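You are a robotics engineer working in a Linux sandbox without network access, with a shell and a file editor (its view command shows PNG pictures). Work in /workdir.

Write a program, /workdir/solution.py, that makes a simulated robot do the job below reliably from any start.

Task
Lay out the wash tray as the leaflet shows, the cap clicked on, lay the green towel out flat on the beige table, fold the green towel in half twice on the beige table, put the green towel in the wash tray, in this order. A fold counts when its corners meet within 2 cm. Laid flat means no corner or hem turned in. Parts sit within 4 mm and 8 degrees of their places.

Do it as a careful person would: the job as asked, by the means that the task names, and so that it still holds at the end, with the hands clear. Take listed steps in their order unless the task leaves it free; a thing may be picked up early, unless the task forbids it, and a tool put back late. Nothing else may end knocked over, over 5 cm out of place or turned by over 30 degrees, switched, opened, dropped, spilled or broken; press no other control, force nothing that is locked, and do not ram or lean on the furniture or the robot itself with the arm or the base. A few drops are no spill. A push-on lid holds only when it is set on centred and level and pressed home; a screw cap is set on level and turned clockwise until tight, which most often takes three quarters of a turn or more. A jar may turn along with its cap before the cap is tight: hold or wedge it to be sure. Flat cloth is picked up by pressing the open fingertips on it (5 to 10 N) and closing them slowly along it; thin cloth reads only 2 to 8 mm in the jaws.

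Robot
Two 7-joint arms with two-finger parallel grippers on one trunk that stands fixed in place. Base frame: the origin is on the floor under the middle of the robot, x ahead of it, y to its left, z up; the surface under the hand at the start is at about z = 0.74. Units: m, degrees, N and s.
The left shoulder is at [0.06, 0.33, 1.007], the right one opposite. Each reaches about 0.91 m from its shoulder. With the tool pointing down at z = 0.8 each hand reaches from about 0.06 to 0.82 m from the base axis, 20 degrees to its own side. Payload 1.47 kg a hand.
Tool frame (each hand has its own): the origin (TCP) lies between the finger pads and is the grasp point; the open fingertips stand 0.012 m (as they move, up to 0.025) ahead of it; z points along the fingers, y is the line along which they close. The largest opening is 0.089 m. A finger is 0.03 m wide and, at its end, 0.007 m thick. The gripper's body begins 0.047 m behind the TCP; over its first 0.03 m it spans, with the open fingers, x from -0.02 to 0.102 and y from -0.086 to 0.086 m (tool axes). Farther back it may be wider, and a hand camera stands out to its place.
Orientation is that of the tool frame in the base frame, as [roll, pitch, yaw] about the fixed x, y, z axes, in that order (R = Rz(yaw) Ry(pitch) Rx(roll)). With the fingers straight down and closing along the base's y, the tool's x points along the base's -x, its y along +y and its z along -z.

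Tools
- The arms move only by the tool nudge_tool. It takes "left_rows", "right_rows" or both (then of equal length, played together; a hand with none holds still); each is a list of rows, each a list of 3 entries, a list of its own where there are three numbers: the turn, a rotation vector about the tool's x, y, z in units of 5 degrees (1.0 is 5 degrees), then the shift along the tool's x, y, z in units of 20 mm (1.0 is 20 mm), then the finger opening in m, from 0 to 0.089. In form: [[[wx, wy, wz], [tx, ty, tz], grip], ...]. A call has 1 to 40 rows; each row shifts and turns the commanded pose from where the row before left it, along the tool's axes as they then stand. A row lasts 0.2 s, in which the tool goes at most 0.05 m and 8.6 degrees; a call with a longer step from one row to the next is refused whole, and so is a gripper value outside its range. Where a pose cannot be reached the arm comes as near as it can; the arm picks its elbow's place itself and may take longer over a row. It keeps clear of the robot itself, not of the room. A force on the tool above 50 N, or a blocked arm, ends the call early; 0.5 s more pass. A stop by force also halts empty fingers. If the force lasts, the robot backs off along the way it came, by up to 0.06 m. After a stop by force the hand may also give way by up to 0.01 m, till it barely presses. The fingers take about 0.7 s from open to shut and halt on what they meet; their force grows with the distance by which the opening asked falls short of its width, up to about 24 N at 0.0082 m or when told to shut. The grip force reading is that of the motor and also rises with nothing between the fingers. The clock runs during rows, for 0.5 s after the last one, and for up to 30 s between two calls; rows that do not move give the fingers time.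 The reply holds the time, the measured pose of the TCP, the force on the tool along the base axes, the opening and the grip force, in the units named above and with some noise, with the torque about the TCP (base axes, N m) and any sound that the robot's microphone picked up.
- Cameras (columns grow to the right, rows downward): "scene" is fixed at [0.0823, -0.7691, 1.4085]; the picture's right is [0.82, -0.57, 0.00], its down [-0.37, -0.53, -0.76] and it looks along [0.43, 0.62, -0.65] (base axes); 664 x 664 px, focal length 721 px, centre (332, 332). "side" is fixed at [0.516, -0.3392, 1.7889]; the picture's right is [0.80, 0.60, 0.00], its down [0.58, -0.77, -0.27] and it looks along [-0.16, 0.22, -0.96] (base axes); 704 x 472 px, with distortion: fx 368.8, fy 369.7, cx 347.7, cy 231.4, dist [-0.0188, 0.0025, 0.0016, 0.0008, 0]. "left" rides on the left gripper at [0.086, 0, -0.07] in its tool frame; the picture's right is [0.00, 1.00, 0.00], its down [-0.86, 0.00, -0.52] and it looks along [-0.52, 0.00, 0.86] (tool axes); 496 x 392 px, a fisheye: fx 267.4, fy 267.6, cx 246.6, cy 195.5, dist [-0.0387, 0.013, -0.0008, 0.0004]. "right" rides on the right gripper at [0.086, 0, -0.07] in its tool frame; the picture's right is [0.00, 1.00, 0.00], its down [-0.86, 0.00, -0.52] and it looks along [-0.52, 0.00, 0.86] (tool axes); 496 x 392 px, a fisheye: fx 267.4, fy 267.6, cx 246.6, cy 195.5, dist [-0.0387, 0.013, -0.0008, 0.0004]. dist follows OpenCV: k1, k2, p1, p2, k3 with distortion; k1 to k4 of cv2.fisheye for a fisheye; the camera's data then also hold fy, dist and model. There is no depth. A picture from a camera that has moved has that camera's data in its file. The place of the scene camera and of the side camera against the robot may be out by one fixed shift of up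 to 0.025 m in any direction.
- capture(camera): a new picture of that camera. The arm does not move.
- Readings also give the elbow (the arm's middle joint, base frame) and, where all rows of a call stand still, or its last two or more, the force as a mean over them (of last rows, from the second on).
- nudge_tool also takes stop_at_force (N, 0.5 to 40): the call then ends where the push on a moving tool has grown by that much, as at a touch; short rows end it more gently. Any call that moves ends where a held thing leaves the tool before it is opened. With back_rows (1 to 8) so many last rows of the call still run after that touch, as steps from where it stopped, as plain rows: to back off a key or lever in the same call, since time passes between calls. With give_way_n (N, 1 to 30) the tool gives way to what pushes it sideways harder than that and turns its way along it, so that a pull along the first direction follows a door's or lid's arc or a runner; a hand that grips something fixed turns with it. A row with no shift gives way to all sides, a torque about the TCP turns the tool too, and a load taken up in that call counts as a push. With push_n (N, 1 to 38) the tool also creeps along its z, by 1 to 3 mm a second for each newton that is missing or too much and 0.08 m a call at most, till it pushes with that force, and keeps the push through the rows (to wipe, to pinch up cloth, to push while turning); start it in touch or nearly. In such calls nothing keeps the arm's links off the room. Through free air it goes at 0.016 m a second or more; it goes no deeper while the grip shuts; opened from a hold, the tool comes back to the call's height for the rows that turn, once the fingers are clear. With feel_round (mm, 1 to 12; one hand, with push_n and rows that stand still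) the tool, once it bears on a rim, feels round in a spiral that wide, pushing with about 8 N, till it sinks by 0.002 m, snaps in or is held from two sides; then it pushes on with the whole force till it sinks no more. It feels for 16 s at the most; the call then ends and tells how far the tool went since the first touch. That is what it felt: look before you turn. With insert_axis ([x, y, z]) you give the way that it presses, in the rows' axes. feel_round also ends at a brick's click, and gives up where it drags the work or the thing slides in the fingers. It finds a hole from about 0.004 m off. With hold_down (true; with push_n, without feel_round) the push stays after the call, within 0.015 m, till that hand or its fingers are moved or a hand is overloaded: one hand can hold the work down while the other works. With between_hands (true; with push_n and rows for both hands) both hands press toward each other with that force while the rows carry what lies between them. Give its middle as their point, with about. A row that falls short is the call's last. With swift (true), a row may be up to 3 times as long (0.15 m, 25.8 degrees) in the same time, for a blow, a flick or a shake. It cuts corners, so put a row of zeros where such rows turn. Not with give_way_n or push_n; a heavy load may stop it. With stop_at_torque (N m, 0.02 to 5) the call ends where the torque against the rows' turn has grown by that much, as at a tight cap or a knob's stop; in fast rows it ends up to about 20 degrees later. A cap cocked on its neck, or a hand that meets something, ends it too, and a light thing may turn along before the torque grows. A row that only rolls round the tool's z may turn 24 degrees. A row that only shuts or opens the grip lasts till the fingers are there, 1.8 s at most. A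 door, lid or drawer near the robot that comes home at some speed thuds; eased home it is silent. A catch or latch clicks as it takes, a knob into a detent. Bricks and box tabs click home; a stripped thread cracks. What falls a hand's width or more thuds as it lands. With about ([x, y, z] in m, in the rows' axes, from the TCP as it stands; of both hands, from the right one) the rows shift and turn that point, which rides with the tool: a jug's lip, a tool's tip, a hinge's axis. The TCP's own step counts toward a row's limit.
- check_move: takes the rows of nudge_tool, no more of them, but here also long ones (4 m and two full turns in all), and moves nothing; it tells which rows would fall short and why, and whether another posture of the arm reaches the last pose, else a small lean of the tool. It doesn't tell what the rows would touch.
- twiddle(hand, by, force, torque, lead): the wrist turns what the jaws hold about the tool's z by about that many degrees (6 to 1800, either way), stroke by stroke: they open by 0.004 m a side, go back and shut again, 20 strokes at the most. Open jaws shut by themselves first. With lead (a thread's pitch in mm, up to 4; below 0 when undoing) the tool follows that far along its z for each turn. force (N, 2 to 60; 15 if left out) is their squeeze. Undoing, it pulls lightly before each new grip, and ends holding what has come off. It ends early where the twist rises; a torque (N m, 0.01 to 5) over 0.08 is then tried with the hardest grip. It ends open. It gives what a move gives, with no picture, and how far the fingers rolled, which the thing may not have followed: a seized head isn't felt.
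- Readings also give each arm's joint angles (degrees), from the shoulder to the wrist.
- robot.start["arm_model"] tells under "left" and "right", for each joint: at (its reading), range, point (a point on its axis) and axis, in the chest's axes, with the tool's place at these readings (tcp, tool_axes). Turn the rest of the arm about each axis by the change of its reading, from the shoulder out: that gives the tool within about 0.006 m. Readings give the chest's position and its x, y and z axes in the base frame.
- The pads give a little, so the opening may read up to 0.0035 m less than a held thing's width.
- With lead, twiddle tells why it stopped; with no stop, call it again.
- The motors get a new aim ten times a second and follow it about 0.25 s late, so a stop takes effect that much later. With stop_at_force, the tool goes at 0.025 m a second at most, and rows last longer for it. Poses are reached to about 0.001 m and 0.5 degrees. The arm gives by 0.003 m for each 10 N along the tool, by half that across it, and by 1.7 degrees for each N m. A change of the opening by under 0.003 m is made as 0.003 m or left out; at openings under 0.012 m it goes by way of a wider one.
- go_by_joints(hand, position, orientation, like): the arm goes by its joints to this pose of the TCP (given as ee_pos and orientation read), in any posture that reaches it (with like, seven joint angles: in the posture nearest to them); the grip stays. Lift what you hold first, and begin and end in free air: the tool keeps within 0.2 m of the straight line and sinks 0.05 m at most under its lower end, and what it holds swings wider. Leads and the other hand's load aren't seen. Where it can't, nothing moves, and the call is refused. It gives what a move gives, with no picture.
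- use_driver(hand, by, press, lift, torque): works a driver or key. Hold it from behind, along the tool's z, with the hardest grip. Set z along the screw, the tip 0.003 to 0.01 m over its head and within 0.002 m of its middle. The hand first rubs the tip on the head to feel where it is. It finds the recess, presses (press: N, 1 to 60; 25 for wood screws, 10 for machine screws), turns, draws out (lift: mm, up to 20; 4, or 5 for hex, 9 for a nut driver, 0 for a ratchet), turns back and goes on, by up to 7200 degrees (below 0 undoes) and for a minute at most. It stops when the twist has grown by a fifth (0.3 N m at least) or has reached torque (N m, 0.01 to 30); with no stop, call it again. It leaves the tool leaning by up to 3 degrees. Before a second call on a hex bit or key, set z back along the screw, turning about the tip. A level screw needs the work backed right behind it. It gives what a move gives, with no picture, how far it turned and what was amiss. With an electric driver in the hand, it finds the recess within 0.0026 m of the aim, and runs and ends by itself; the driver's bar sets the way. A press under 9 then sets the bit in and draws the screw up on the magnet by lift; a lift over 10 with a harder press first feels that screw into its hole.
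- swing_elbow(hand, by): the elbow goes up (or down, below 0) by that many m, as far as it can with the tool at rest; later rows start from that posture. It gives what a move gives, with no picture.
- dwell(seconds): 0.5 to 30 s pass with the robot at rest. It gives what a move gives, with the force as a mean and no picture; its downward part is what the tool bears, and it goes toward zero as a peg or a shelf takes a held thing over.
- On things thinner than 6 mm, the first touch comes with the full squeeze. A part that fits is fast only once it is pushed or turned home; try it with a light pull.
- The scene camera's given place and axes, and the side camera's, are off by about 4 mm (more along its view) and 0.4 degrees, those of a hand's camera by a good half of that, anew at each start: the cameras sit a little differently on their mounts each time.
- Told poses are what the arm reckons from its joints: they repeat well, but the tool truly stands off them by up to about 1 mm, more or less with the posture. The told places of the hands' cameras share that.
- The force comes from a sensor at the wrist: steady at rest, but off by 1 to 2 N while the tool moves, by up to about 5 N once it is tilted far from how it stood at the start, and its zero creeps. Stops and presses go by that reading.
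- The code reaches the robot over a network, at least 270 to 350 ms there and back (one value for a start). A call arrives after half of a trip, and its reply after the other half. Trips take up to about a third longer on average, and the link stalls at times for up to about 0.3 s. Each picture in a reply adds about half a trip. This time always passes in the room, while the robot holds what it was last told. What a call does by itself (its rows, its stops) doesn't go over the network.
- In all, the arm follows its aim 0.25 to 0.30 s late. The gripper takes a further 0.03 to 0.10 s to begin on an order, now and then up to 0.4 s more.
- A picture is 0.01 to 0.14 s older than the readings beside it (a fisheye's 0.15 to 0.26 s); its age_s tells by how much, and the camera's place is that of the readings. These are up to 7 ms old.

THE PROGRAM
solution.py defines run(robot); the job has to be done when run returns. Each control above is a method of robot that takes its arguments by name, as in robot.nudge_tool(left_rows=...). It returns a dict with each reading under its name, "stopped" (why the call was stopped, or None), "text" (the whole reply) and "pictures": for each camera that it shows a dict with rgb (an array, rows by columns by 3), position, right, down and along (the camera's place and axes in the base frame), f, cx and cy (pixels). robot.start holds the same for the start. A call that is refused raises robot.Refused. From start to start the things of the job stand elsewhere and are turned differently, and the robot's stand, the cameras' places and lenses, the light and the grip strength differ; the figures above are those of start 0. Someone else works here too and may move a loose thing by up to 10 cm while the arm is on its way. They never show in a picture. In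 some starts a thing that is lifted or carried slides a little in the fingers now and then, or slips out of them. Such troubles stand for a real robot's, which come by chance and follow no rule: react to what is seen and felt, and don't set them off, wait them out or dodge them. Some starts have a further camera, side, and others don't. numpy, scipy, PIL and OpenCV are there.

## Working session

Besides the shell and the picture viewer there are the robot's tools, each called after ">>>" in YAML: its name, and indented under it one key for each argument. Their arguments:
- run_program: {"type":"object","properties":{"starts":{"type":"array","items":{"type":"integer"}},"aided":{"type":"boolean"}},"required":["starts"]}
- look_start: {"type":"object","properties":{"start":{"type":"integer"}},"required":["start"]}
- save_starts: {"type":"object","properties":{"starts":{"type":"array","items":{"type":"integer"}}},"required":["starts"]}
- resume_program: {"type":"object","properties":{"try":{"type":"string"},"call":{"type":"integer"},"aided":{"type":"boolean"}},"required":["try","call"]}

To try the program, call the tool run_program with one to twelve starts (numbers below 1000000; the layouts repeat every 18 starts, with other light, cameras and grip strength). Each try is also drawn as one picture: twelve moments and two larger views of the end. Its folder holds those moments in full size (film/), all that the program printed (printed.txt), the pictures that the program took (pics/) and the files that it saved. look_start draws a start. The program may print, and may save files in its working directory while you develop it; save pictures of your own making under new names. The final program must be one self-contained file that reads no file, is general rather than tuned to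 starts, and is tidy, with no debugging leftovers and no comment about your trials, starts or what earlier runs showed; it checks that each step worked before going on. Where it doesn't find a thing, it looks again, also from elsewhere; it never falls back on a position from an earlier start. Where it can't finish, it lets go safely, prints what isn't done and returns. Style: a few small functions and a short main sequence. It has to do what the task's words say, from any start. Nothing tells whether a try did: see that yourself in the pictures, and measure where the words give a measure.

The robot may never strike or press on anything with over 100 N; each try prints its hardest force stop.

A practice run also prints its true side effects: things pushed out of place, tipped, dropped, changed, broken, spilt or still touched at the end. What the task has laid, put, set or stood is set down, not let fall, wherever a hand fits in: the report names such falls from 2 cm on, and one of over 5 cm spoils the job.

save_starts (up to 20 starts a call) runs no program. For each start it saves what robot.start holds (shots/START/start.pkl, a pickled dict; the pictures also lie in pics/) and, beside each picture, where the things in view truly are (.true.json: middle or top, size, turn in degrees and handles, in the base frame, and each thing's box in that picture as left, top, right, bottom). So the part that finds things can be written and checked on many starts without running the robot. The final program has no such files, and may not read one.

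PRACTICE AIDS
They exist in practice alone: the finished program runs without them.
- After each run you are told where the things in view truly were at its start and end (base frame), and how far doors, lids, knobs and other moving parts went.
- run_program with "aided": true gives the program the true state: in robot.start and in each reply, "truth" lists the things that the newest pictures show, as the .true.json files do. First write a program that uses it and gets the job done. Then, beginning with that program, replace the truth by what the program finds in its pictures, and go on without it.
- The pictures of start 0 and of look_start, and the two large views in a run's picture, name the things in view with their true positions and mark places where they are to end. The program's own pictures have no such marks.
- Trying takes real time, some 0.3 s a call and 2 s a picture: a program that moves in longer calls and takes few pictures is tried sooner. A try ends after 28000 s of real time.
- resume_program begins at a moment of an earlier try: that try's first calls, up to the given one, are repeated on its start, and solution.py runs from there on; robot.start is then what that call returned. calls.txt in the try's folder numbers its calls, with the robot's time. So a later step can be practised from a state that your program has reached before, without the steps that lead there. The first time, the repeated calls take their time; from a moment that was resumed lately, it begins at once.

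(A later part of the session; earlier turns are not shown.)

>>> run_program:
  starts: [108,109,110,111,112,113,114,115,116,117,118,122]
  aided: true

```text
start 108: the program ran to its end; ended at 922 s after 410 calls; force stops 0; side effects: none; picture: runs/038_start108/film.png
truly, at the start (base frame, m): white soap dish middle [0.528, -0.166, 0.749], turned -150.0 degrees; pink soap middle [0.727, 0.026, 0.753], turned -154.0 degrees; orange hand scrubber middle [0.603, -0.041, 0.755], turned -97.0 degrees; yellow lotion bottle middle [0.631, 0.252, 0.793], turned -22.0 degrees; white push cap middle [0.737, -0.072, 0.751], turned 62.0 degrees; green towel middle [0.339, 0.038, 0.766], its own corners [[0.343, 0.023, 0.743], [0.319, -0.077, 0.755], [0.277, 0.118, 0.743], [0.441, 0.013, 0.753]], 23% lying open; beige table top [0.547, 0.183, 0.74], turned 90.0 degrees; wash tray top [0.351, -0.39, 0.746], turned 90.0 degrees; pink fridge bottle middle [0.445, 0.26, 0.815], turned 90.0 degrees; pink fridge bottle middle [0.54, 0.26, 0.815], turned 90.0 degrees; steel brush cup middle [0.35, 0.25, 0.77], turned -90.0 degrees; pink fridge bottle middle [0.54, 0.35, 0.815], turned 90.0 degrees; small yellow funnel middle [0.445, 0.35, 0.775], turned 90.0 degrees; short bottle brush middle [0.272, 0.295, 0.806], turned -90.0 degrees; small yellow funnel middle [0.35, 0.34, 0.775], turned 90.0 degrees; wash tray middle [0.395, -0.39, 0.754], turned -90.0 degrees
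truly, at the end (base frame, m): white soap dish middle [0.5, -0.303, 0.769], turned -90.0 degrees; pink soap middle [0.501, -0.303, 0.777], turned -90.0 degrees; orange hand scrubber middle [0.503, -0.397, 0.773], turned -90.0 degrees; yellow lotion bottle middle [0.502, -0.479, 0.801], turned -89.0 degrees; white push cap middle [0.502, -0.479, 0.853], turned 76.0 degrees; green towel middle [0.346, -0.344, 0.761], its own corners [[0.283, -0.256, 0.749], [0.268, -0.256, 0.753], [0.275, -0.253, 0.763], [0.278, -0.271, 0.773]], 24% lying open; beige table top [0.547, 0.183, 0.74], turned 90.0 degrees; wash tray top [0.351, -0.389, 0.746], turned 90.0 degrees; pink fridge bottle middle [0.445, 0.26, 0.815], turned 90.0 degrees; black funnel peg middle [0.295, 0.425, 0.795], turned -90.0 degrees; pink fridge bottle middle [0.54, 0.35, 0.815], turned 90.0 degrees; black funnel peg middle [0.295, 0.48, 0.795], turned -90.0 degrees; small yellow funnel middle [0.35, 0.34, 0.775], turned 90.0 degrees; short bottle brush middle [0.272, 0.295, 0.806], turned -90.0 degrees; small yellow funnel middle [0.445, 0.35, 0.775], turned 90.0 degrees; pink fridge bottle middle [0.54, 0.26, 0.815], turned 90.0 degrees

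start 109: the program ran to its end; ended at 829 s after 370 calls; force stops 0; side effects: none; picture: runs/038_start109/film.png
truly, at the start (base frame, m): white soap dish middle [0.642, 0.023, 0.749], turned 74.0 degrees; pink soap middle [0.459, -0.102, 0.753], turned 81.0 degrees; orange hand scrubber middle [0.56, 0.141, 0.755], turned -57.0 degrees; yellow lotion bottle middle [0.648, 0.251, 0.793], turned 127.0 degrees; white push cap middle [0.715, 0.157, 0.751], turned 91.0 degrees; green towel middle [0.351, 0.096, 0.763], its own corners [[0.359, 0.08, 0.743], [0.294, -0.009, 0.751], [0.319, 0.169, 0.762], [0.471, 0.053, 0.743]], 25% lying open; beige table top [0.547, 0.233, 0.74], turned 90.0 degrees; wash tray top [0.351, -0.34, 0.746], turned 90.0 degrees; pink fridge bottle middle [0.445, 0.31, 0.815], turned 90.0 degrees; pink fridge bottle middle [0.54, 0.31, 0.815], turned 90.0 degrees; steel brush cup middle [0.35, 0.3, 0.77], turned -90.0 degrees; pink fridge bottle middle [0.54, 0.4, 0.815], turned 90.0 degrees; short bottle brush middle [0.272, 0.345, 0.806], turned -90.0 degrees; wash tray middle [0.395, -0.34, 0.754], turned -90.0 degrees; small yellow funnel middle [0.35, 0.39, 0.775], turned 90.0 degrees; small yellow funnel middle [0.445, 0.4, 0.775], turned 90.0 degrees
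truly, at the end (base frame, m): white soap dish middle [0.502, -0.254, 0.769], turned 90.0 degrees; pink soap middle [0.502, -0.256, 0.777], turned 91.0 degrees; orange hand scrubber middle [0.503, -0.349, 0.773], turned -90.0 degrees; yellow lotion bottle middle [0.502, -0.43, 0.801], turned -92.0 degrees; white push cap middle [0.502, -0.43, 0.853], turned 180.0 degrees; green towel middle [0.344, -0.293, 0.76], its own corners [[0.286, -0.204, 0.766], [0.279, -0.211, 0.756], [0.28, -0.207, 0.761], [0.273, -0.219, 0.772]], 23% lying open; beige table top [0.547, 0.233, 0.74], turned 90.0 degrees; wash tray top [0.352, -0.34, 0.746], turned 90.0 degrees; pink fridge bottle middle [0.445, 0.31, 0.815], turned 90.0 degrees; pink fridge bottle middle [0.54, 0.4, 0.815], turned 90.0 degrees; black funnel peg middle [0.295, 0.475, 0.795], turned -90.0 degrees; short bottle brush middle [0.272, 0.345, 0.806], turned -90.0 degrees; small yellow funnel middle [0.35, 0.39, 0.775], turned 90.0 degrees; pink fridge bottle middle [0.54, 0.31, 0.815], turned 90.0 degrees; small yellow funnel middle [0.445, 0.4, 0.775], turned 90.0 degrees; steel brush cup middle [0.35, 0.3, 0.77], turned -90.0 degrees

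start 110: the program ran to its end; ended at 759 s after 344 calls; force stops 0; side effects: none; picture: runs/038_start110/film.png
truly, at the start (base frame, m): white soap dish middle [0.517, -0.094, 0.749], turned 129.0 degrees; pink soap middle [0.63, -0.05, 0.753], turned -67.0 degrees; orange hand scrubber middle [0.719, 0.065, 0.755], turned -66.0 degrees; yellow lotion bottle middle [0.665, 0.193, 0.793], turned -108.0 degrees; white push cap middle [0.628, -0.159, 0.751], turned -112.0 degrees; green towel middle [0.395, 0.036, 0.763], its own corners [[0.404, 0.023, 0.743], [0.356, -0.074, 0.751], [0.348, 0.12, 0.743], [0.509, -0.004, 0.744]], 24% lying open; beige table top [0.547, 0.183, 0.74], turned 90.0 degrees; wash tray top [0.351, -0.39, 0.746], turned 90.0 degrees; pink fridge bottle middle [0.445, 0.26, 0.815], turned 90.0 degrees; pink fridge bottle middle [0.54, 0.26, 0.815], turned 90.0 degrees; steel brush cup middle [0.35, 0.25, 0.77], turned -90.0 degrees; pink fridge bottle middle [0.54, 0.35, 0.815], turned 90.0 degrees; small yellow funnel middle [0.445, 0.35, 0.775], turned 90.0 degrees; short bottle brush middle [0.272, 0.295, 0.806], turned -90.0 degrees; small yellow funnel middle [0.35, 0.34, 0.775], turned 90.0 degrees; wash tray middle [0.395, -0.39, 0.754], turned -90.0 degrees
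truly, at the end (base frame, m): white soap dish middle [0.503, -0.303, 0.769], turned 91.0 degrees; pink soap middle [0.503, -0.301, 0.777], turned -89.0 degrees; orange hand scrubber middle [0.505, -0.396, 0.773], turned -90.0 degrees; yellow lotion bottle middle [0.505, -0.477, 0.801], turned -90.0 degrees; white push cap middle [0.505, -0.477, 0.853], turned -57.0 degrees; green towel middle [0.347, -0.345, 0.759], its own corners [[0.279, -0.255, 0.749], [0.277, -0.255, 0.755], [0.279, -0.252, 0.76], [0.278, -0.265, 0.771]], 25% lying open; beige table top [0.547, 0.183, 0.74], turned 90.0 degrees; wash tray top [0.354, -0.388, 0.746], turned 90.0 degrees; pink fridge bottle middle [0.445, 0.26, 0.815], turned 90.0 degrees; black funnel peg middle [0.295, 0.425, 0.795], turned -90.0 degrees; pink fridge bottle middle [0.54, 0.35, 0.815], turned 90.0 degrees; black funnel peg middle [0.295, 0.48, 0.795], turned -90.0 degrees; small yellow funnel middle [0.35, 0.34, 0.775], turned 90.0 degrees; short bottle brush middle [0.272, 0.295, 0.806], turned -90.0 degrees; white bottle peg middle [0.295, 0.54, 0.803], turned -90.0 degrees; small yellow funnel middle [0.445, 0.35, 0.775], turned 90.0 degrees

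start 111: the program ran to its end; ended at 784 s after 333 calls; force stops 0; side effects: none; picture: runs/038_start111/film.png
truly, at the start (base frame, m): white soap dish middle [0.62, -0.194, 0.749], turned -97.0 degrees; pink soap middle [0.65, -0.037, 0.753], turned 96.0 degrees; orange hand scrubber middle [0.65, 0.084, 0.755], turned 80.0 degrees; yellow lotion bottle middle [0.758, 0.059, 0.793], turned 175.0 degrees; white push cap middle [0.547, -0.138, 0.751], turned -34.0 degrees; green towel middle [0.368, 0.038, 0.763], its own corners [[0.359, 0.021, 0.743], [0.316, -0.07, 0.749], [0.361, 0.155, 0.746], [0.468, -0.001, 0.743]], 25% lying open; beige table top [0.547, 0.183, 0.74], turned 90.0 degrees; wash tray top [0.351, -0.39, 0.746], turned 90.0 degrees; pink fridge bottle middle [0.445, 0.26, 0.815], turned 90.0 degrees; wash tray middle [0.395, -0.39, 0.754], turned -90.0 degrees; pink fridge bottle middle [0.54, 0.26, 0.815], turned 90.0 degrees; steel brush cup middle [0.35, 0.25, 0.77], turned -90.0 degrees; short bottle brush middle [0.272, 0.295, 0.806], turned -90.0 degrees; pink fridge bottle middle [0.54, 0.35, 0.815], turned 90.0 degrees; small yellow funnel middle [0.35, 0.34, 0.775], turned 90.0 degrees; wash tray leaflet middle [0.775, -0.323, 0.873], turned -89.0 degrees
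truly, at the end (base frame, m): white soap dish middle [0.501, -0.305, 0.769], turned -90.0 degrees; pink soap middle [0.501, -0.306, 0.777], turned 90.0 degrees; orange hand scrubber middle [0.502, -0.399, 0.773], turned 90.0 degrees; yellow lotion bottle middle [0.502, -0.479, 0.801], turned -95.0 degrees; white push cap middle [0.502, -0.479, 0.853], turned -29.0 degrees; green towel middle [0.347, -0.349, 0.759], its own corners [[0.277, -0.26, 0.749], [0.284, -0.256, 0.754], [0.291, -0.254, 0.764], [0.29, -0.262, 0.775]], 26% lying open; beige table top [0.547, 0.183, 0.74], turned 90.0 degrees; wash tray top [0.351, -0.39, 0.746], turned 90.0 degrees; pink fridge bottle middle [0.445, 0.26, 0.815], turned 90.0 degrees; black funnel peg middle [0.295, 0.425, 0.795], turned -90.0 degrees; pink fridge bottle middle [0.54, 0.35, 0.815], turned 90.0 degrees; black funnel peg middle [0.295, 0.48, 0.795], turned -90.0 degrees; small yellow funnel middle [0.35, 0.34, 0.775], turned 90.0 degrees; short bottle brush middle [0.272, 0.295, 0.806], turned -90.0 degrees; white bottle peg middle [0.295, 0.54, 0.803], turned -90.0 degrees; small yellow funnel middle [0.445, 0.35, 0.775], turned 90.0 degrees

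start 112: the program ran to its end; ended at 1073 s after 464 calls; force stops 0; side effects: none; picture: runs/038_start112/film.png
truly, at the start (base frame, m): white soap dish middle [0.57, -0.219, 0.749], turned 161.0 degrees; pink soap middle [0.862, -0.022, 0.753], turned -93.0 degrees; orange hand scrubber middle [0.654, 0.01, 0.755], turned -104.0 degrees; yellow lotion bottle middle [0.757, 0.058, 0.793], turned 47.0 degrees; white push cap middle [0.711, -0.078, 0.751], turned -62.0 degrees; green towel middle [0.445, -0.024, 0.761], its own corners [[0.448, -0.047, 0.743], [0.383, -0.134, 0.751], [0.428, 0.036, 0.743], [0.564, -0.083, 0.749]], 27% lying open; beige table top [0.647, 0.133, 0.74], turned 90.0 degrees; wash tray top [0.451, -0.44, 0.746], turned 90.0 degrees; pink fridge bottle middle [0.545, 0.21, 0.815], turned 90.0 degrees; steel brush cup middle [0.45, 0.2, 0.77], turned -90.0 degrees; short bottle brush middle [0.372, 0.245, 0.806], turned -90.0 degrees; pink fridge bottle middle [0.64, 0.21, 0.815], turned 90.0 degrees; small yellow funnel middle [0.45, 0.29, 0.775], turned 90.0 degrees; pink fridge bottle middle [0.64, 0.3, 0.815], turned 90.0 degrees; small yellow funnel middle [0.545, 0.3, 0.775], turned 90.0 degrees; black funnel peg middle [0.395, 0.375, 0.795], turned -90.0 degrees
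truly, at the end (base frame, m): white soap dish middle [0.602, -0.356, 0.769], turned 90.0 degrees; pink soap middle [0.599, -0.357, 0.777], turned -91.0 degrees; orange hand scrubber middle [0.602, -0.448, 0.773], turned -90.0 degrees; yellow lotion bottle middle [0.602, -0.531, 0.801], turned -89.0 degrees; white push cap middle [0.602, -0.531, 0.853], turned -1.0 degrees; green towel middle [0.45, -0.398, 0.759], its own corners [[0.387, -0.307, 0.774], [0.394, -0.303, 0.749], [0.385, -0.311, 0.757], [0.384, -0.311, 0.752]], 26% lying open; beige table top [0.647, 0.133, 0.74], turned 90.0 degrees; wash tray top [0.452, -0.439, 0.746], turned 90.0 degrees; black funnel peg middle [0.395, 0.375, 0.795], turned -90.0 degrees; black funnel peg middle [0.395, 0.43, 0.795], turned -90.0 degrees; white bottle peg middle [0.395, 0.49, 0.803], turned -90.0 degrees; white bottle peg middle [0.395, 0.555, 0.803], turned -90.0 degrees; short bottle brush middle [0.372, 0.245, 0.806], turned -90.0 degrees; peg strip middle [0.395, 0.5, 0.75], turned -90.0 degrees; small yellow funnel middle [0.45, 0.29, 0.775], turned 90.0 degrees; pink fridge bottle middle [0.545, 0.21, 0.815], turned 90.0 degrees

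start 113: the program ran to its end; ended at 897 s after 386 calls; force stops 0; side effects: none; picture: runs/038_start113/film.png
truly, at the start (base frame, m): white soap dish middle [0.514, -0.004, 0.749], turned 155.0 degrees; pink soap middle [0.809, 0.139, 0.753], turned -98.0 degrees; orange hand scrubber middle [0.633, -0.016, 0.755], turned -154.0 degrees; yellow lotion bottle middle [0.67, 0.114, 0.793], turned 104.0 degrees; white push cap middle [0.659, 0.302, 0.751], turned 119.0 degrees; green towel middle [0.511, 0.214, 0.764], its own corners [[0.502, 0.199, 0.743], [0.429, 0.133, 0.751], [0.525, 0.322, 0.743], [0.598, 0.139, 0.747]], 24% lying open; beige table top [0.648, 0.332, 0.74], turned 90.0 degrees; wash tray top [0.451, -0.24, 0.746], turned 90.0 degrees; pink fridge bottle middle [0.545, 0.41, 0.815], turned 90.0 degrees; steel brush cup middle [0.45, 0.4, 0.77], turned -90.0 degrees; wash tray middle [0.495, -0.24, 0.754], turned -90.0 degrees; short bottle brush middle [0.372, 0.445, 0.806], turned -90.0 degrees; pink fridge bottle middle [0.64, 0.41, 0.815], turned 90.0 degrees; small yellow funnel middle [0.45, 0.49, 0.775], turned 90.0 degrees; small yellow funnel middle [0.545, 0.5, 0.775], turned 90.0 degrees; pink fridge bottle middle [0.64, 0.5, 0.815], turned 90.0 degrees
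truly, at the end (base frame, m): white soap dish middle [0.6, -0.154, 0.769], turned 90.0 degrees; pink soap middle [0.599, -0.156, 0.777], turned -91.0 degrees; orange hand scrubber middle [0.602, -0.248, 0.773], turned -90.0 degrees; yellow lotion bottle middle [0.601, -0.33, 0.801], turned -87.0 degrees; white push cap middle [0.601, -0.33, 0.853], turned -133.0 degrees; green towel middle [0.446, -0.196, 0.76], its own corners [[0.376, -0.114, 0.765], [0.38, -0.104, 0.756], [0.371, -0.106, 0.749], [0.4, -0.105, 0.749]], 25% lying open; beige table top [0.648, 0.332, 0.74], turned 90.0 degrees; wash tray top [0.451, -0.24, 0.746], turned 90.0 degrees; short bottle brush middle [0.372, 0.445, 0.806], turned -90.0 degrees; pink fridge bottle middle [0.545, 0.41, 0.815], turned 90.0 degrees; steel brush cup middle [0.45, 0.4, 0.77], turned -90.0 degrees; small yellow funnel middle [0.45, 0.49, 0.775], turned 90.0 degrees; black funnel peg middle [0.395, 0.575, 0.795], turned -90.0 degrees; pink fridge bottle middle [0.64, 0.41, 0.815], turned 90.0 degrees; black funnel peg middle [0.395, 0.63, 0.795], turned -90.0 degrees; small yellow funnel middle [0.545, 0.5, 0.775], turned 90.0 degrees

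start 114: the program ran to its end; ended at 1151 s after 501 calls; force stops 0; side effects: none; picture: runs/038_start114/film.png
truly, at the start (base frame, m): white soap dish middle [0.426, -0.109, 0.749], turned 92.0 degrees; pink soap middle [0.644, 0.076, 0.753], turned -88.0 degrees; orange hand scrubber middle [0.634, 0.272, 0.755], turned -44.0 degrees; yellow lotion bottle middle [0.532, 0.16, 0.793], turned -123.0 degrees; white push cap middle [0.753, 0.149, 0.751], turned 32.0 degrees; green towel middle [0.342, 0.091, 0.764], its own corners [[0.348, 0.079, 0.743], [0.287, -0.012, 0.75], [0.323, 0.163, 0.743], [0.471, 0.044, 0.745]], 24% lying open; beige table top [0.547, 0.233, 0.74], turned 90.0 degrees; wash tray top [0.351, -0.34, 0.746], turned 90.0 degrees; pink fridge bottle middle [0.445, 0.31, 0.815], turned 90.0 degrees; pink fridge bottle middle [0.54, 0.31, 0.815], turned 90.0 degrees; pink fridge bottle middle [0.54, 0.4, 0.815], turned 90.0 degrees; steel brush cup middle [0.35, 0.3, 0.77], turned -90.0 degrees; small yellow funnel middle [0.445, 0.4, 0.775], turned 90.0 degrees; small yellow funnel middle [0.35, 0.39, 0.775], turned 90.0 degrees; short bottle brush middle [0.272, 0.345, 0.806], turned -90.0 degrees; wash tray middle [0.395, -0.34, 0.754], turned -90.0 degrees
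truly, at the end (base frame, m): white soap dish middle [0.501, -0.256, 0.769], turned 90.0 degrees; pink soap middle [0.501, -0.258, 0.777], turned -90.0 degrees; orange hand scrubber middle [0.503, -0.349, 0.773], turned 90.0 degrees; yellow lotion bottle middle [0.501, -0.43, 0.801], turned -92.0 degrees; white push cap middle [0.501, -0.43, 0.853], turned 120.0 degrees; green towel middle [0.349, -0.297, 0.76], its own corners [[0.294, -0.204, 0.761], [0.28, -0.209, 0.766], [0.281, -0.205, 0.75], [0.286, -0.207, 0.757]], 25% lying open; beige table top [0.547, 0.233, 0.74], turned 90.0 degrees; wash tray top [0.351, -0.34, 0.746], turned 90.0 degrees; pink fridge bottle middle [0.445, 0.31, 0.815], turned 90.0 degrees; pink fridge bottle middle [0.54, 0.4, 0.815], turned 90.0 degrees; black funnel peg middle [0.295, 0.475, 0.795], turned -90.0 degrees; short bottle brush middle [0.272, 0.345, 0.806], turned -90.0 degrees; small yellow funnel middle [0.35, 0.39, 0.775], turned 90.0 degrees; pink fridge bottle middle [0.54, 0.31, 0.815], turned 90.0 degrees; small yellow funnel middle [0.445, 0.4, 0.775], turned 90.0 degrees; steel brush cup middle [0.35, 0.3, 0.77], turned -90.0 degrees

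start 115: the program ran to its end; ended at 991 s after 438 calls; force stops 0; side effects: none; picture: runs/038_start115/film.png
truly, at the start (base frame, m): white soap dish middle [0.632, 0.001, 0.749], turned -94.0 degrees; pink soap middle [0.657, 0.11, 0.753], turned 76.0 degrees; orange hand scrubber middle [0.783, 0.158, 0.755], turned 164.0 degrees; yellow lotion bottle middle [0.68, 0.238, 0.793], turned 89.0 degrees; white push cap middle [0.755, 0.363, 0.751], turned 0.0 degrees; green towel middle [0.418, 0.208, 0.763], its own corners [[0.423, 0.192, 0.743], [0.358, 0.104, 0.751], [0.387, 0.301, 0.743], [0.531, 0.151, 0.747]], 25% lying open; beige table top [0.647, 0.333, 0.74], turned 90.0 degrees; wash tray top [0.451, -0.24, 0.746], turned 90.0 degrees; pink fridge bottle middle [0.545, 0.41, 0.815], turned 90.0 degrees; steel brush cup middle [0.45, 0.4, 0.77], turned -90.0 degrees; short bottle brush middle [0.372, 0.445, 0.806], turned -90.0 degrees; pink fridge bottle middle [0.64, 0.41, 0.815], turned 90.0 degrees; small yellow funnel middle [0.45, 0.49, 0.775], turned 90.0 degrees; wash tray middle [0.495, -0.24, 0.754], turned -90.0 degrees; small yellow funnel middle [0.545, 0.5, 0.775], turned 90.0 degrees; pink fridge bottle middle [0.64, 0.5, 0.815], turned 90.0 degrees
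truly, at the end (base frame, m): white soap dish middle [0.603, -0.156, 0.769], turned -90.0 degrees; pink soap middle [0.602, -0.157, 0.777], turned 91.0 degrees; orange hand scrubber middle [0.605, -0.249, 0.773], turned -90.0 degrees; yellow lotion bottle middle [0.604, -0.331, 0.801], turned -90.0 degrees; white push cap middle [0.604, -0.331, 0.853], turned 10.0 degrees; green towel middle [0.451, -0.198, 0.759], its own corners [[0.384, -0.106, 0.749], [0.386, -0.107, 0.757], [0.393, -0.105, 0.763], [0.39, -0.113, 0.771]], 25% lying open; beige table top [0.647, 0.333, 0.74], turned 90.0 degrees; wash tray top [0.453, -0.241, 0.746], turned 90.0 degrees; short bottle brush middle [0.372, 0.445, 0.806], turned -90.0 degrees; pink fridge bottle middle [0.545, 0.41, 0.815], turned 90.0 degrees; steel brush cup middle [0.45, 0.4, 0.77], turned -90.0 degrees; small yellow funnel middle [0.45, 0.49, 0.775], turned 90.0 degrees; black funnel peg middle [0.395, 0.575, 0.795], turned -90.0 degrees; pink fridge bottle middle [0.64, 0.41, 0.815], turned 90.0 degrees; black funnel peg middle [0.395, 0.63, 0.795], turned -90.0 degrees; small yellow funnel middle [0.545, 0.5, 0.775], turned 90.0 degrees

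start 116: the program ran to its end; ended at 843 s after 378 calls; force stops 0; side effects: none; picture: runs/038_start116/film.png
truly, at the start (base frame, m): white soap dish middle [0.613, -0.126, 0.749], turned -86.0 degrees; pink soap middle [0.651, 0.224, 0.753], turned 96.0 degrees; orange hand scrubber middle [0.502, -0.085, 0.755], turned -26.0 degrees; yellow lotion bottle middle [0.631, 0.126, 0.793], turned -151.0 degrees; white push cap middle [0.731, 0.064, 0.751], turned 82.0 degrees; green towel middle [0.374, 0.087, 0.766], its own corners [[0.378, 0.074, 0.743], [0.318, -0.015, 0.749], [0.366, 0.163, 0.743], [0.482, 0.036, 0.743]], 23% lying open; beige table top [0.597, 0.233, 0.74], turned 90.0 degrees; wash tray top [0.401, -0.34, 0.746], turned 90.0 degrees; pink fridge bottle middle [0.495, 0.31, 0.815], turned 90.0 degrees; pink fridge bottle middle [0.59, 0.31, 0.815], turned 90.0 degrees; steel brush cup middle [0.4, 0.3, 0.77], turned -90.0 degrees; short bottle brush middle [0.322, 0.345, 0.806], turned -90.0 degrees; pink fridge bottle middle [0.59, 0.4, 0.815], turned 90.0 degrees; small yellow funnel middle [0.4, 0.39, 0.775], turned 90.0 degrees; wash tray middle [0.445, -0.34, 0.754], turned -90.0 degrees; small yellow funnel middle [0.495, 0.4, 0.775], turned 90.0 degrees
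truly, at the end (base frame, m): white soap dish middle [0.551, -0.255, 0.769], turned -90.0 degrees; pink soap middle [0.551, -0.256, 0.777], turned 90.0 degrees; orange hand scrubber middle [0.552, -0.35, 0.773], turned 91.0 degrees; yellow lotion bottle middle [0.553, -0.43, 0.801], turned -90.0 degrees; white push cap middle [0.553, -0.43, 0.853], turned 166.0 degrees; green towel middle [0.397, -0.297, 0.76], its own corners [[0.339, -0.205, 0.749], [0.328, -0.206, 0.753], [0.336, -0.205, 0.762], [0.334, -0.212, 0.775]], 25% lying open; beige table top [0.597, 0.233, 0.74], turned 90.0 degrees; wash tray top [0.402, -0.341, 0.746], turned 90.0 degrees; pink fridge bottle middle [0.495, 0.31, 0.815], turned 90.0 degrees; short bottle brush middle [0.322, 0.345, 0.806], turned -90.0 degrees; black funnel peg middle [0.345, 0.475, 0.795], turned -90.0 degrees; small yellow funnel middle [0.4, 0.39, 0.775], turned 90.0 degrees; black funnel peg middle [0.345, 0.53, 0.795], turned -90.0 degrees; steel brush cup middle [0.4, 0.3, 0.77], turned -90.0 degrees; pink fridge bottle middle [0.59, 0.4, 0.815], turned 90.0 degrees; small yellow funnel middle [0.495, 0.4, 0.775], turned 90.0 degrees

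start 117: the program ran to its end; ended at 574 s after 265 calls; force stops 0; side effects: none; picture: runs/038_start117/film.png
truly, at the start (base frame, m): white soap dish middle [0.704, -0.003, 0.749], turned -134.0 degrees; pink soap middle [0.568, -0.092, 0.753], turned -21.0 degrees; orange hand scrubber middle [0.559, 0.031, 0.755], turned 121.0 degrees; yellow lotion bottle middle [0.66, 0.244, 0.793], turned -1.0 degrees; white push cap middle [0.661, 0.149, 0.751], turned 12.0 degrees; green towel middle [0.363, 0.024, 0.764], its own corners [[0.367, 0.01, 0.743], [0.303, -0.077, 0.751], [0.331, 0.104, 0.743], [0.48, -0.028, 0.743]], 24% lying open; beige table top [0.547, 0.183, 0.74], turned 90.0 degrees; wash tray top [0.351, -0.39, 0.746], turned 90.0 degrees; pink fridge bottle middle [0.445, 0.26, 0.815], turned 90.0 degrees; pink fridge bottle middle [0.54, 0.26, 0.815], turned 90.0 degrees; pink fridge bottle middle [0.54, 0.35, 0.815], turned 90.0 degrees; steel brush cup middle [0.35, 0.25, 0.77], turned -90.0 degrees; small yellow funnel middle [0.445, 0.35, 0.775], turned 90.0 degrees; small yellow funnel middle [0.35, 0.34, 0.775], turned 90.0 degrees; short bottle brush middle [0.272, 0.295, 0.806], turned -90.0 degrees; wash tray middle [0.395, -0.39, 0.754], turned -90.0 degrees
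truly, at the end (base frame, m): white soap dish middle [0.502, -0.305, 0.769], turned -90.0 degrees; pink soap middle [0.502, -0.305, 0.777], turned -90.0 degrees; orange hand scrubber middle [0.503, -0.398, 0.773], turned 90.0 degrees; yellow lotion bottle middle [0.553, -0.051, 0.765], turned -32.0 degrees; white push cap middle [0.661, 0.149, 0.751], turned 12.0 degrees; green towel middle [0.363, 0.024, 0.764], its own corners [[0.367, 0.01, 0.743], [0.303, -0.077, 0.751], [0.331, 0.104, 0.743], [0.48, -0.028, 0.743]], 24% lying open; beige table top [0.547, 0.183, 0.74], turned 90.0 degrees; wash tray top [0.351, -0.39, 0.746], turned 90.0 degrees; pink fridge bottle middle [0.445, 0.26, 0.815], turned 90.0 degrees; black funnel peg middle [0.295, 0.425, 0.795], turned -90.0 degrees; pink fridge bottle middle [0.54, 0.35, 0.815], turned 90.0 degrees; black funnel peg middle [0.295, 0.48, 0.795], turned -90.0 degrees; small yellow funnel middle [0.35, 0.34, 0.775], turned 90.0 degrees; white bottle peg middle [0.295, 0.54, 0.803], turned -90.0 degrees; short bottle brush middle [0.272, 0.295, 0.806], turned -90.0 degrees; small yellow funnel middle [0.445, 0.35, 0.775], turned 90.0 degrees

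start 118: the program ran to its end; ended at 852 s after 365 calls; force stops 0; side effects: none; picture: runs/038_start118/film.png
truly, at the start (base frame, m): white soap dish middle [0.714, -0.108, 0.749], turned 102.0 degrees; pink soap middle [0.508, -0.226, 0.753], turned -38.0 degrees; orange hand scrubber middle [0.723, 0.006, 0.755], turned 20.0 degrees; yellow lotion bottle middle [0.635, 0.049, 0.793], turned -127.0 degrees; white push cap middle [0.628, 0.138, 0.751], turned -99.0 degrees; green towel middle [0.428, 0.0, 0.766], its own corners [[0.427, -0.013, 0.743], [0.365, -0.095, 0.755], [0.425, 0.071, 0.743], [0.538, -0.047, 0.743]], 21% lying open; beige table top [0.597, 0.133, 0.74], turned 90.0 degrees; wash tray top [0.401, -0.44, 0.746], turned 90.0 degrees; pink fridge bottle middle [0.495, 0.21, 0.815], turned 90.0 degrees; pink fridge bottle middle [0.59, 0.21, 0.815], turned 90.0 degrees; steel brush cup middle [0.4, 0.2, 0.77], turned -90.0 degrees; pink fridge bottle middle [0.59, 0.3, 0.815], turned 90.0 degrees; short bottle brush middle [0.322, 0.245, 0.806], turned -90.0 degrees; small yellow funnel middle [0.495, 0.3, 0.775], turned 90.0 degrees; small yellow funnel middle [0.4, 0.29, 0.775], turned 90.0 degrees; black funnel peg middle [0.345, 0.375, 0.795], turned -90.0 degrees
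truly, at the end (base frame, m): white soap dish middle [0.55, -0.355, 0.769], turned 90.0 degrees; pink soap middle [0.551, -0.356, 0.777], turned -90.0 degrees; orange hand scrubber middle [0.551, -0.448, 0.773], turned 90.0 degrees; yellow lotion bottle middle [0.551, -0.53, 0.801], turned -90.0 degrees; white push cap middle [0.551, -0.53, 0.853], turned 77.0 degrees; green towel middle [0.395, -0.392, 0.762], its own corners [[0.346, -0.304, 0.773], [0.39, -0.315, 0.762], [0.323, -0.318, 0.754], [0.328, -0.334, 0.768]], 22% lying open; beige table top [0.597, 0.133, 0.74], turned 90.0 degrees; wash tray top [0.401, -0.44, 0.746], turned 90.0 degrees; black funnel peg middle [0.345, 0.375, 0.795], turned -90.0 degrees; small yellow funnel middle [0.4, 0.29, 0.775], turned 90.0 degrees; pink fridge bottle middle [0.495, 0.21, 0.815], turned 90.0 degrees; short bottle brush middle [0.322, 0.245, 0.806], turned -90.0 degrees; peg strip middle [0.345, 0.5, 0.75], turned -90.0 degrees; pink fridge bottle middle [0.59, 0.3, 0.815], turned 90.0 degrees; wash tray middle [0.445, -0.44, 0.754], turned -90.0 degrees; small yellow funnel middle [0.495, 0.3, 0.775], turned 90.0 degrees

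start 122: the program ran to its end; ended at 725 s after 334 calls; force stops 0; side effects: none; picture: runs/038_start122/film.png
truly, at the start (base frame, m): white soap dish middle [0.539, -0.11, 0.749], turned -116.0 degrees; pink soap middle [0.402, -0.113, 0.753], turned 111.0 degrees; orange hand scrubber middle [0.678, 0.038, 0.755], turned -28.0 degrees; yellow lotion bottle middle [0.557, 0.069, 0.793], turned -67.0 degrees; white push cap middle [0.756, 0.035, 0.751], turned 168.0 degrees; green towel middle [0.325, 0.017, 0.764], its own corners [[0.311, 0.0, 0.743], [0.271, -0.085, 0.749], [0.298, 0.132, 0.743], [0.43, -0.02, 0.748]], 24% lying open; beige table top [0.547, 0.183, 0.74], turned 90.0 degrees; wash tray top [0.351, -0.39, 0.746], turned 90.0 degrees; pink fridge bottle middle [0.445, 0.26, 0.815], turned 90.0 degrees; pink fridge bottle middle [0.54, 0.26, 0.815], turned 90.0 degrees; steel brush cup middle [0.35, 0.25, 0.77], turned -90.0 degrees; pink fridge bottle middle [0.54, 0.35, 0.815], turned 90.0 degrees; small yellow funnel middle [0.445, 0.35, 0.775], turned 90.0 degrees; short bottle brush middle [0.272, 0.295, 0.806], turned -90.0 degrees; small yellow funnel middle [0.35, 0.34, 0.775], turned 90.0 degrees; wash tray middle [0.395, -0.39, 0.754], turned -90.0 degrees
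truly, at the end (base frame, m): white soap dish middle [0.501, -0.304, 0.769], turned -90.0 degrees; pink soap middle [0.501, -0.302, 0.777], turned 90.0 degrees; orange hand scrubber middle [0.501, -0.397, 0.773], turned -90.0 degrees; yellow lotion bottle middle [0.502, -0.48, 0.801], turned -87.0 degrees; white push cap middle [0.502, -0.48, 0.853], turned 169.0 degrees; green towel middle [0.349, -0.353, 0.759], its own corners [[0.293, -0.253, 0.759], [0.285, -0.261, 0.766], [0.283, -0.269, 0.749], [0.285, -0.272, 0.757]], 26% lying open; beige table top [0.547, 0.183, 0.74], turned 90.0 degrees; wash tray top [0.351, -0.39, 0.746], turned 90.0 degrees; pink fridge bottle middle [0.445, 0.26, 0.815], turned 90.0 degrees; black funnel peg middle [0.295, 0.425, 0.795], turned -90.0 degrees; pink fridge bottle middle [0.54, 0.35, 0.815], turned 90.0 degrees; black funnel peg middle [0.295, 0.48, 0.795], turned -90.0 degrees; small yellow funnel middle [0.35, 0.34, 0.775], turned 90.0 degrees; white bottle peg middle [0.295, 0.54, 0.803], turned -90.0 degrees; short bottle brush middle [0.272, 0.295, 0.806], turned -90.0 degrees; small yellow funnel middle [0.445, 0.35, 0.775], turned 90.0 degrees
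```

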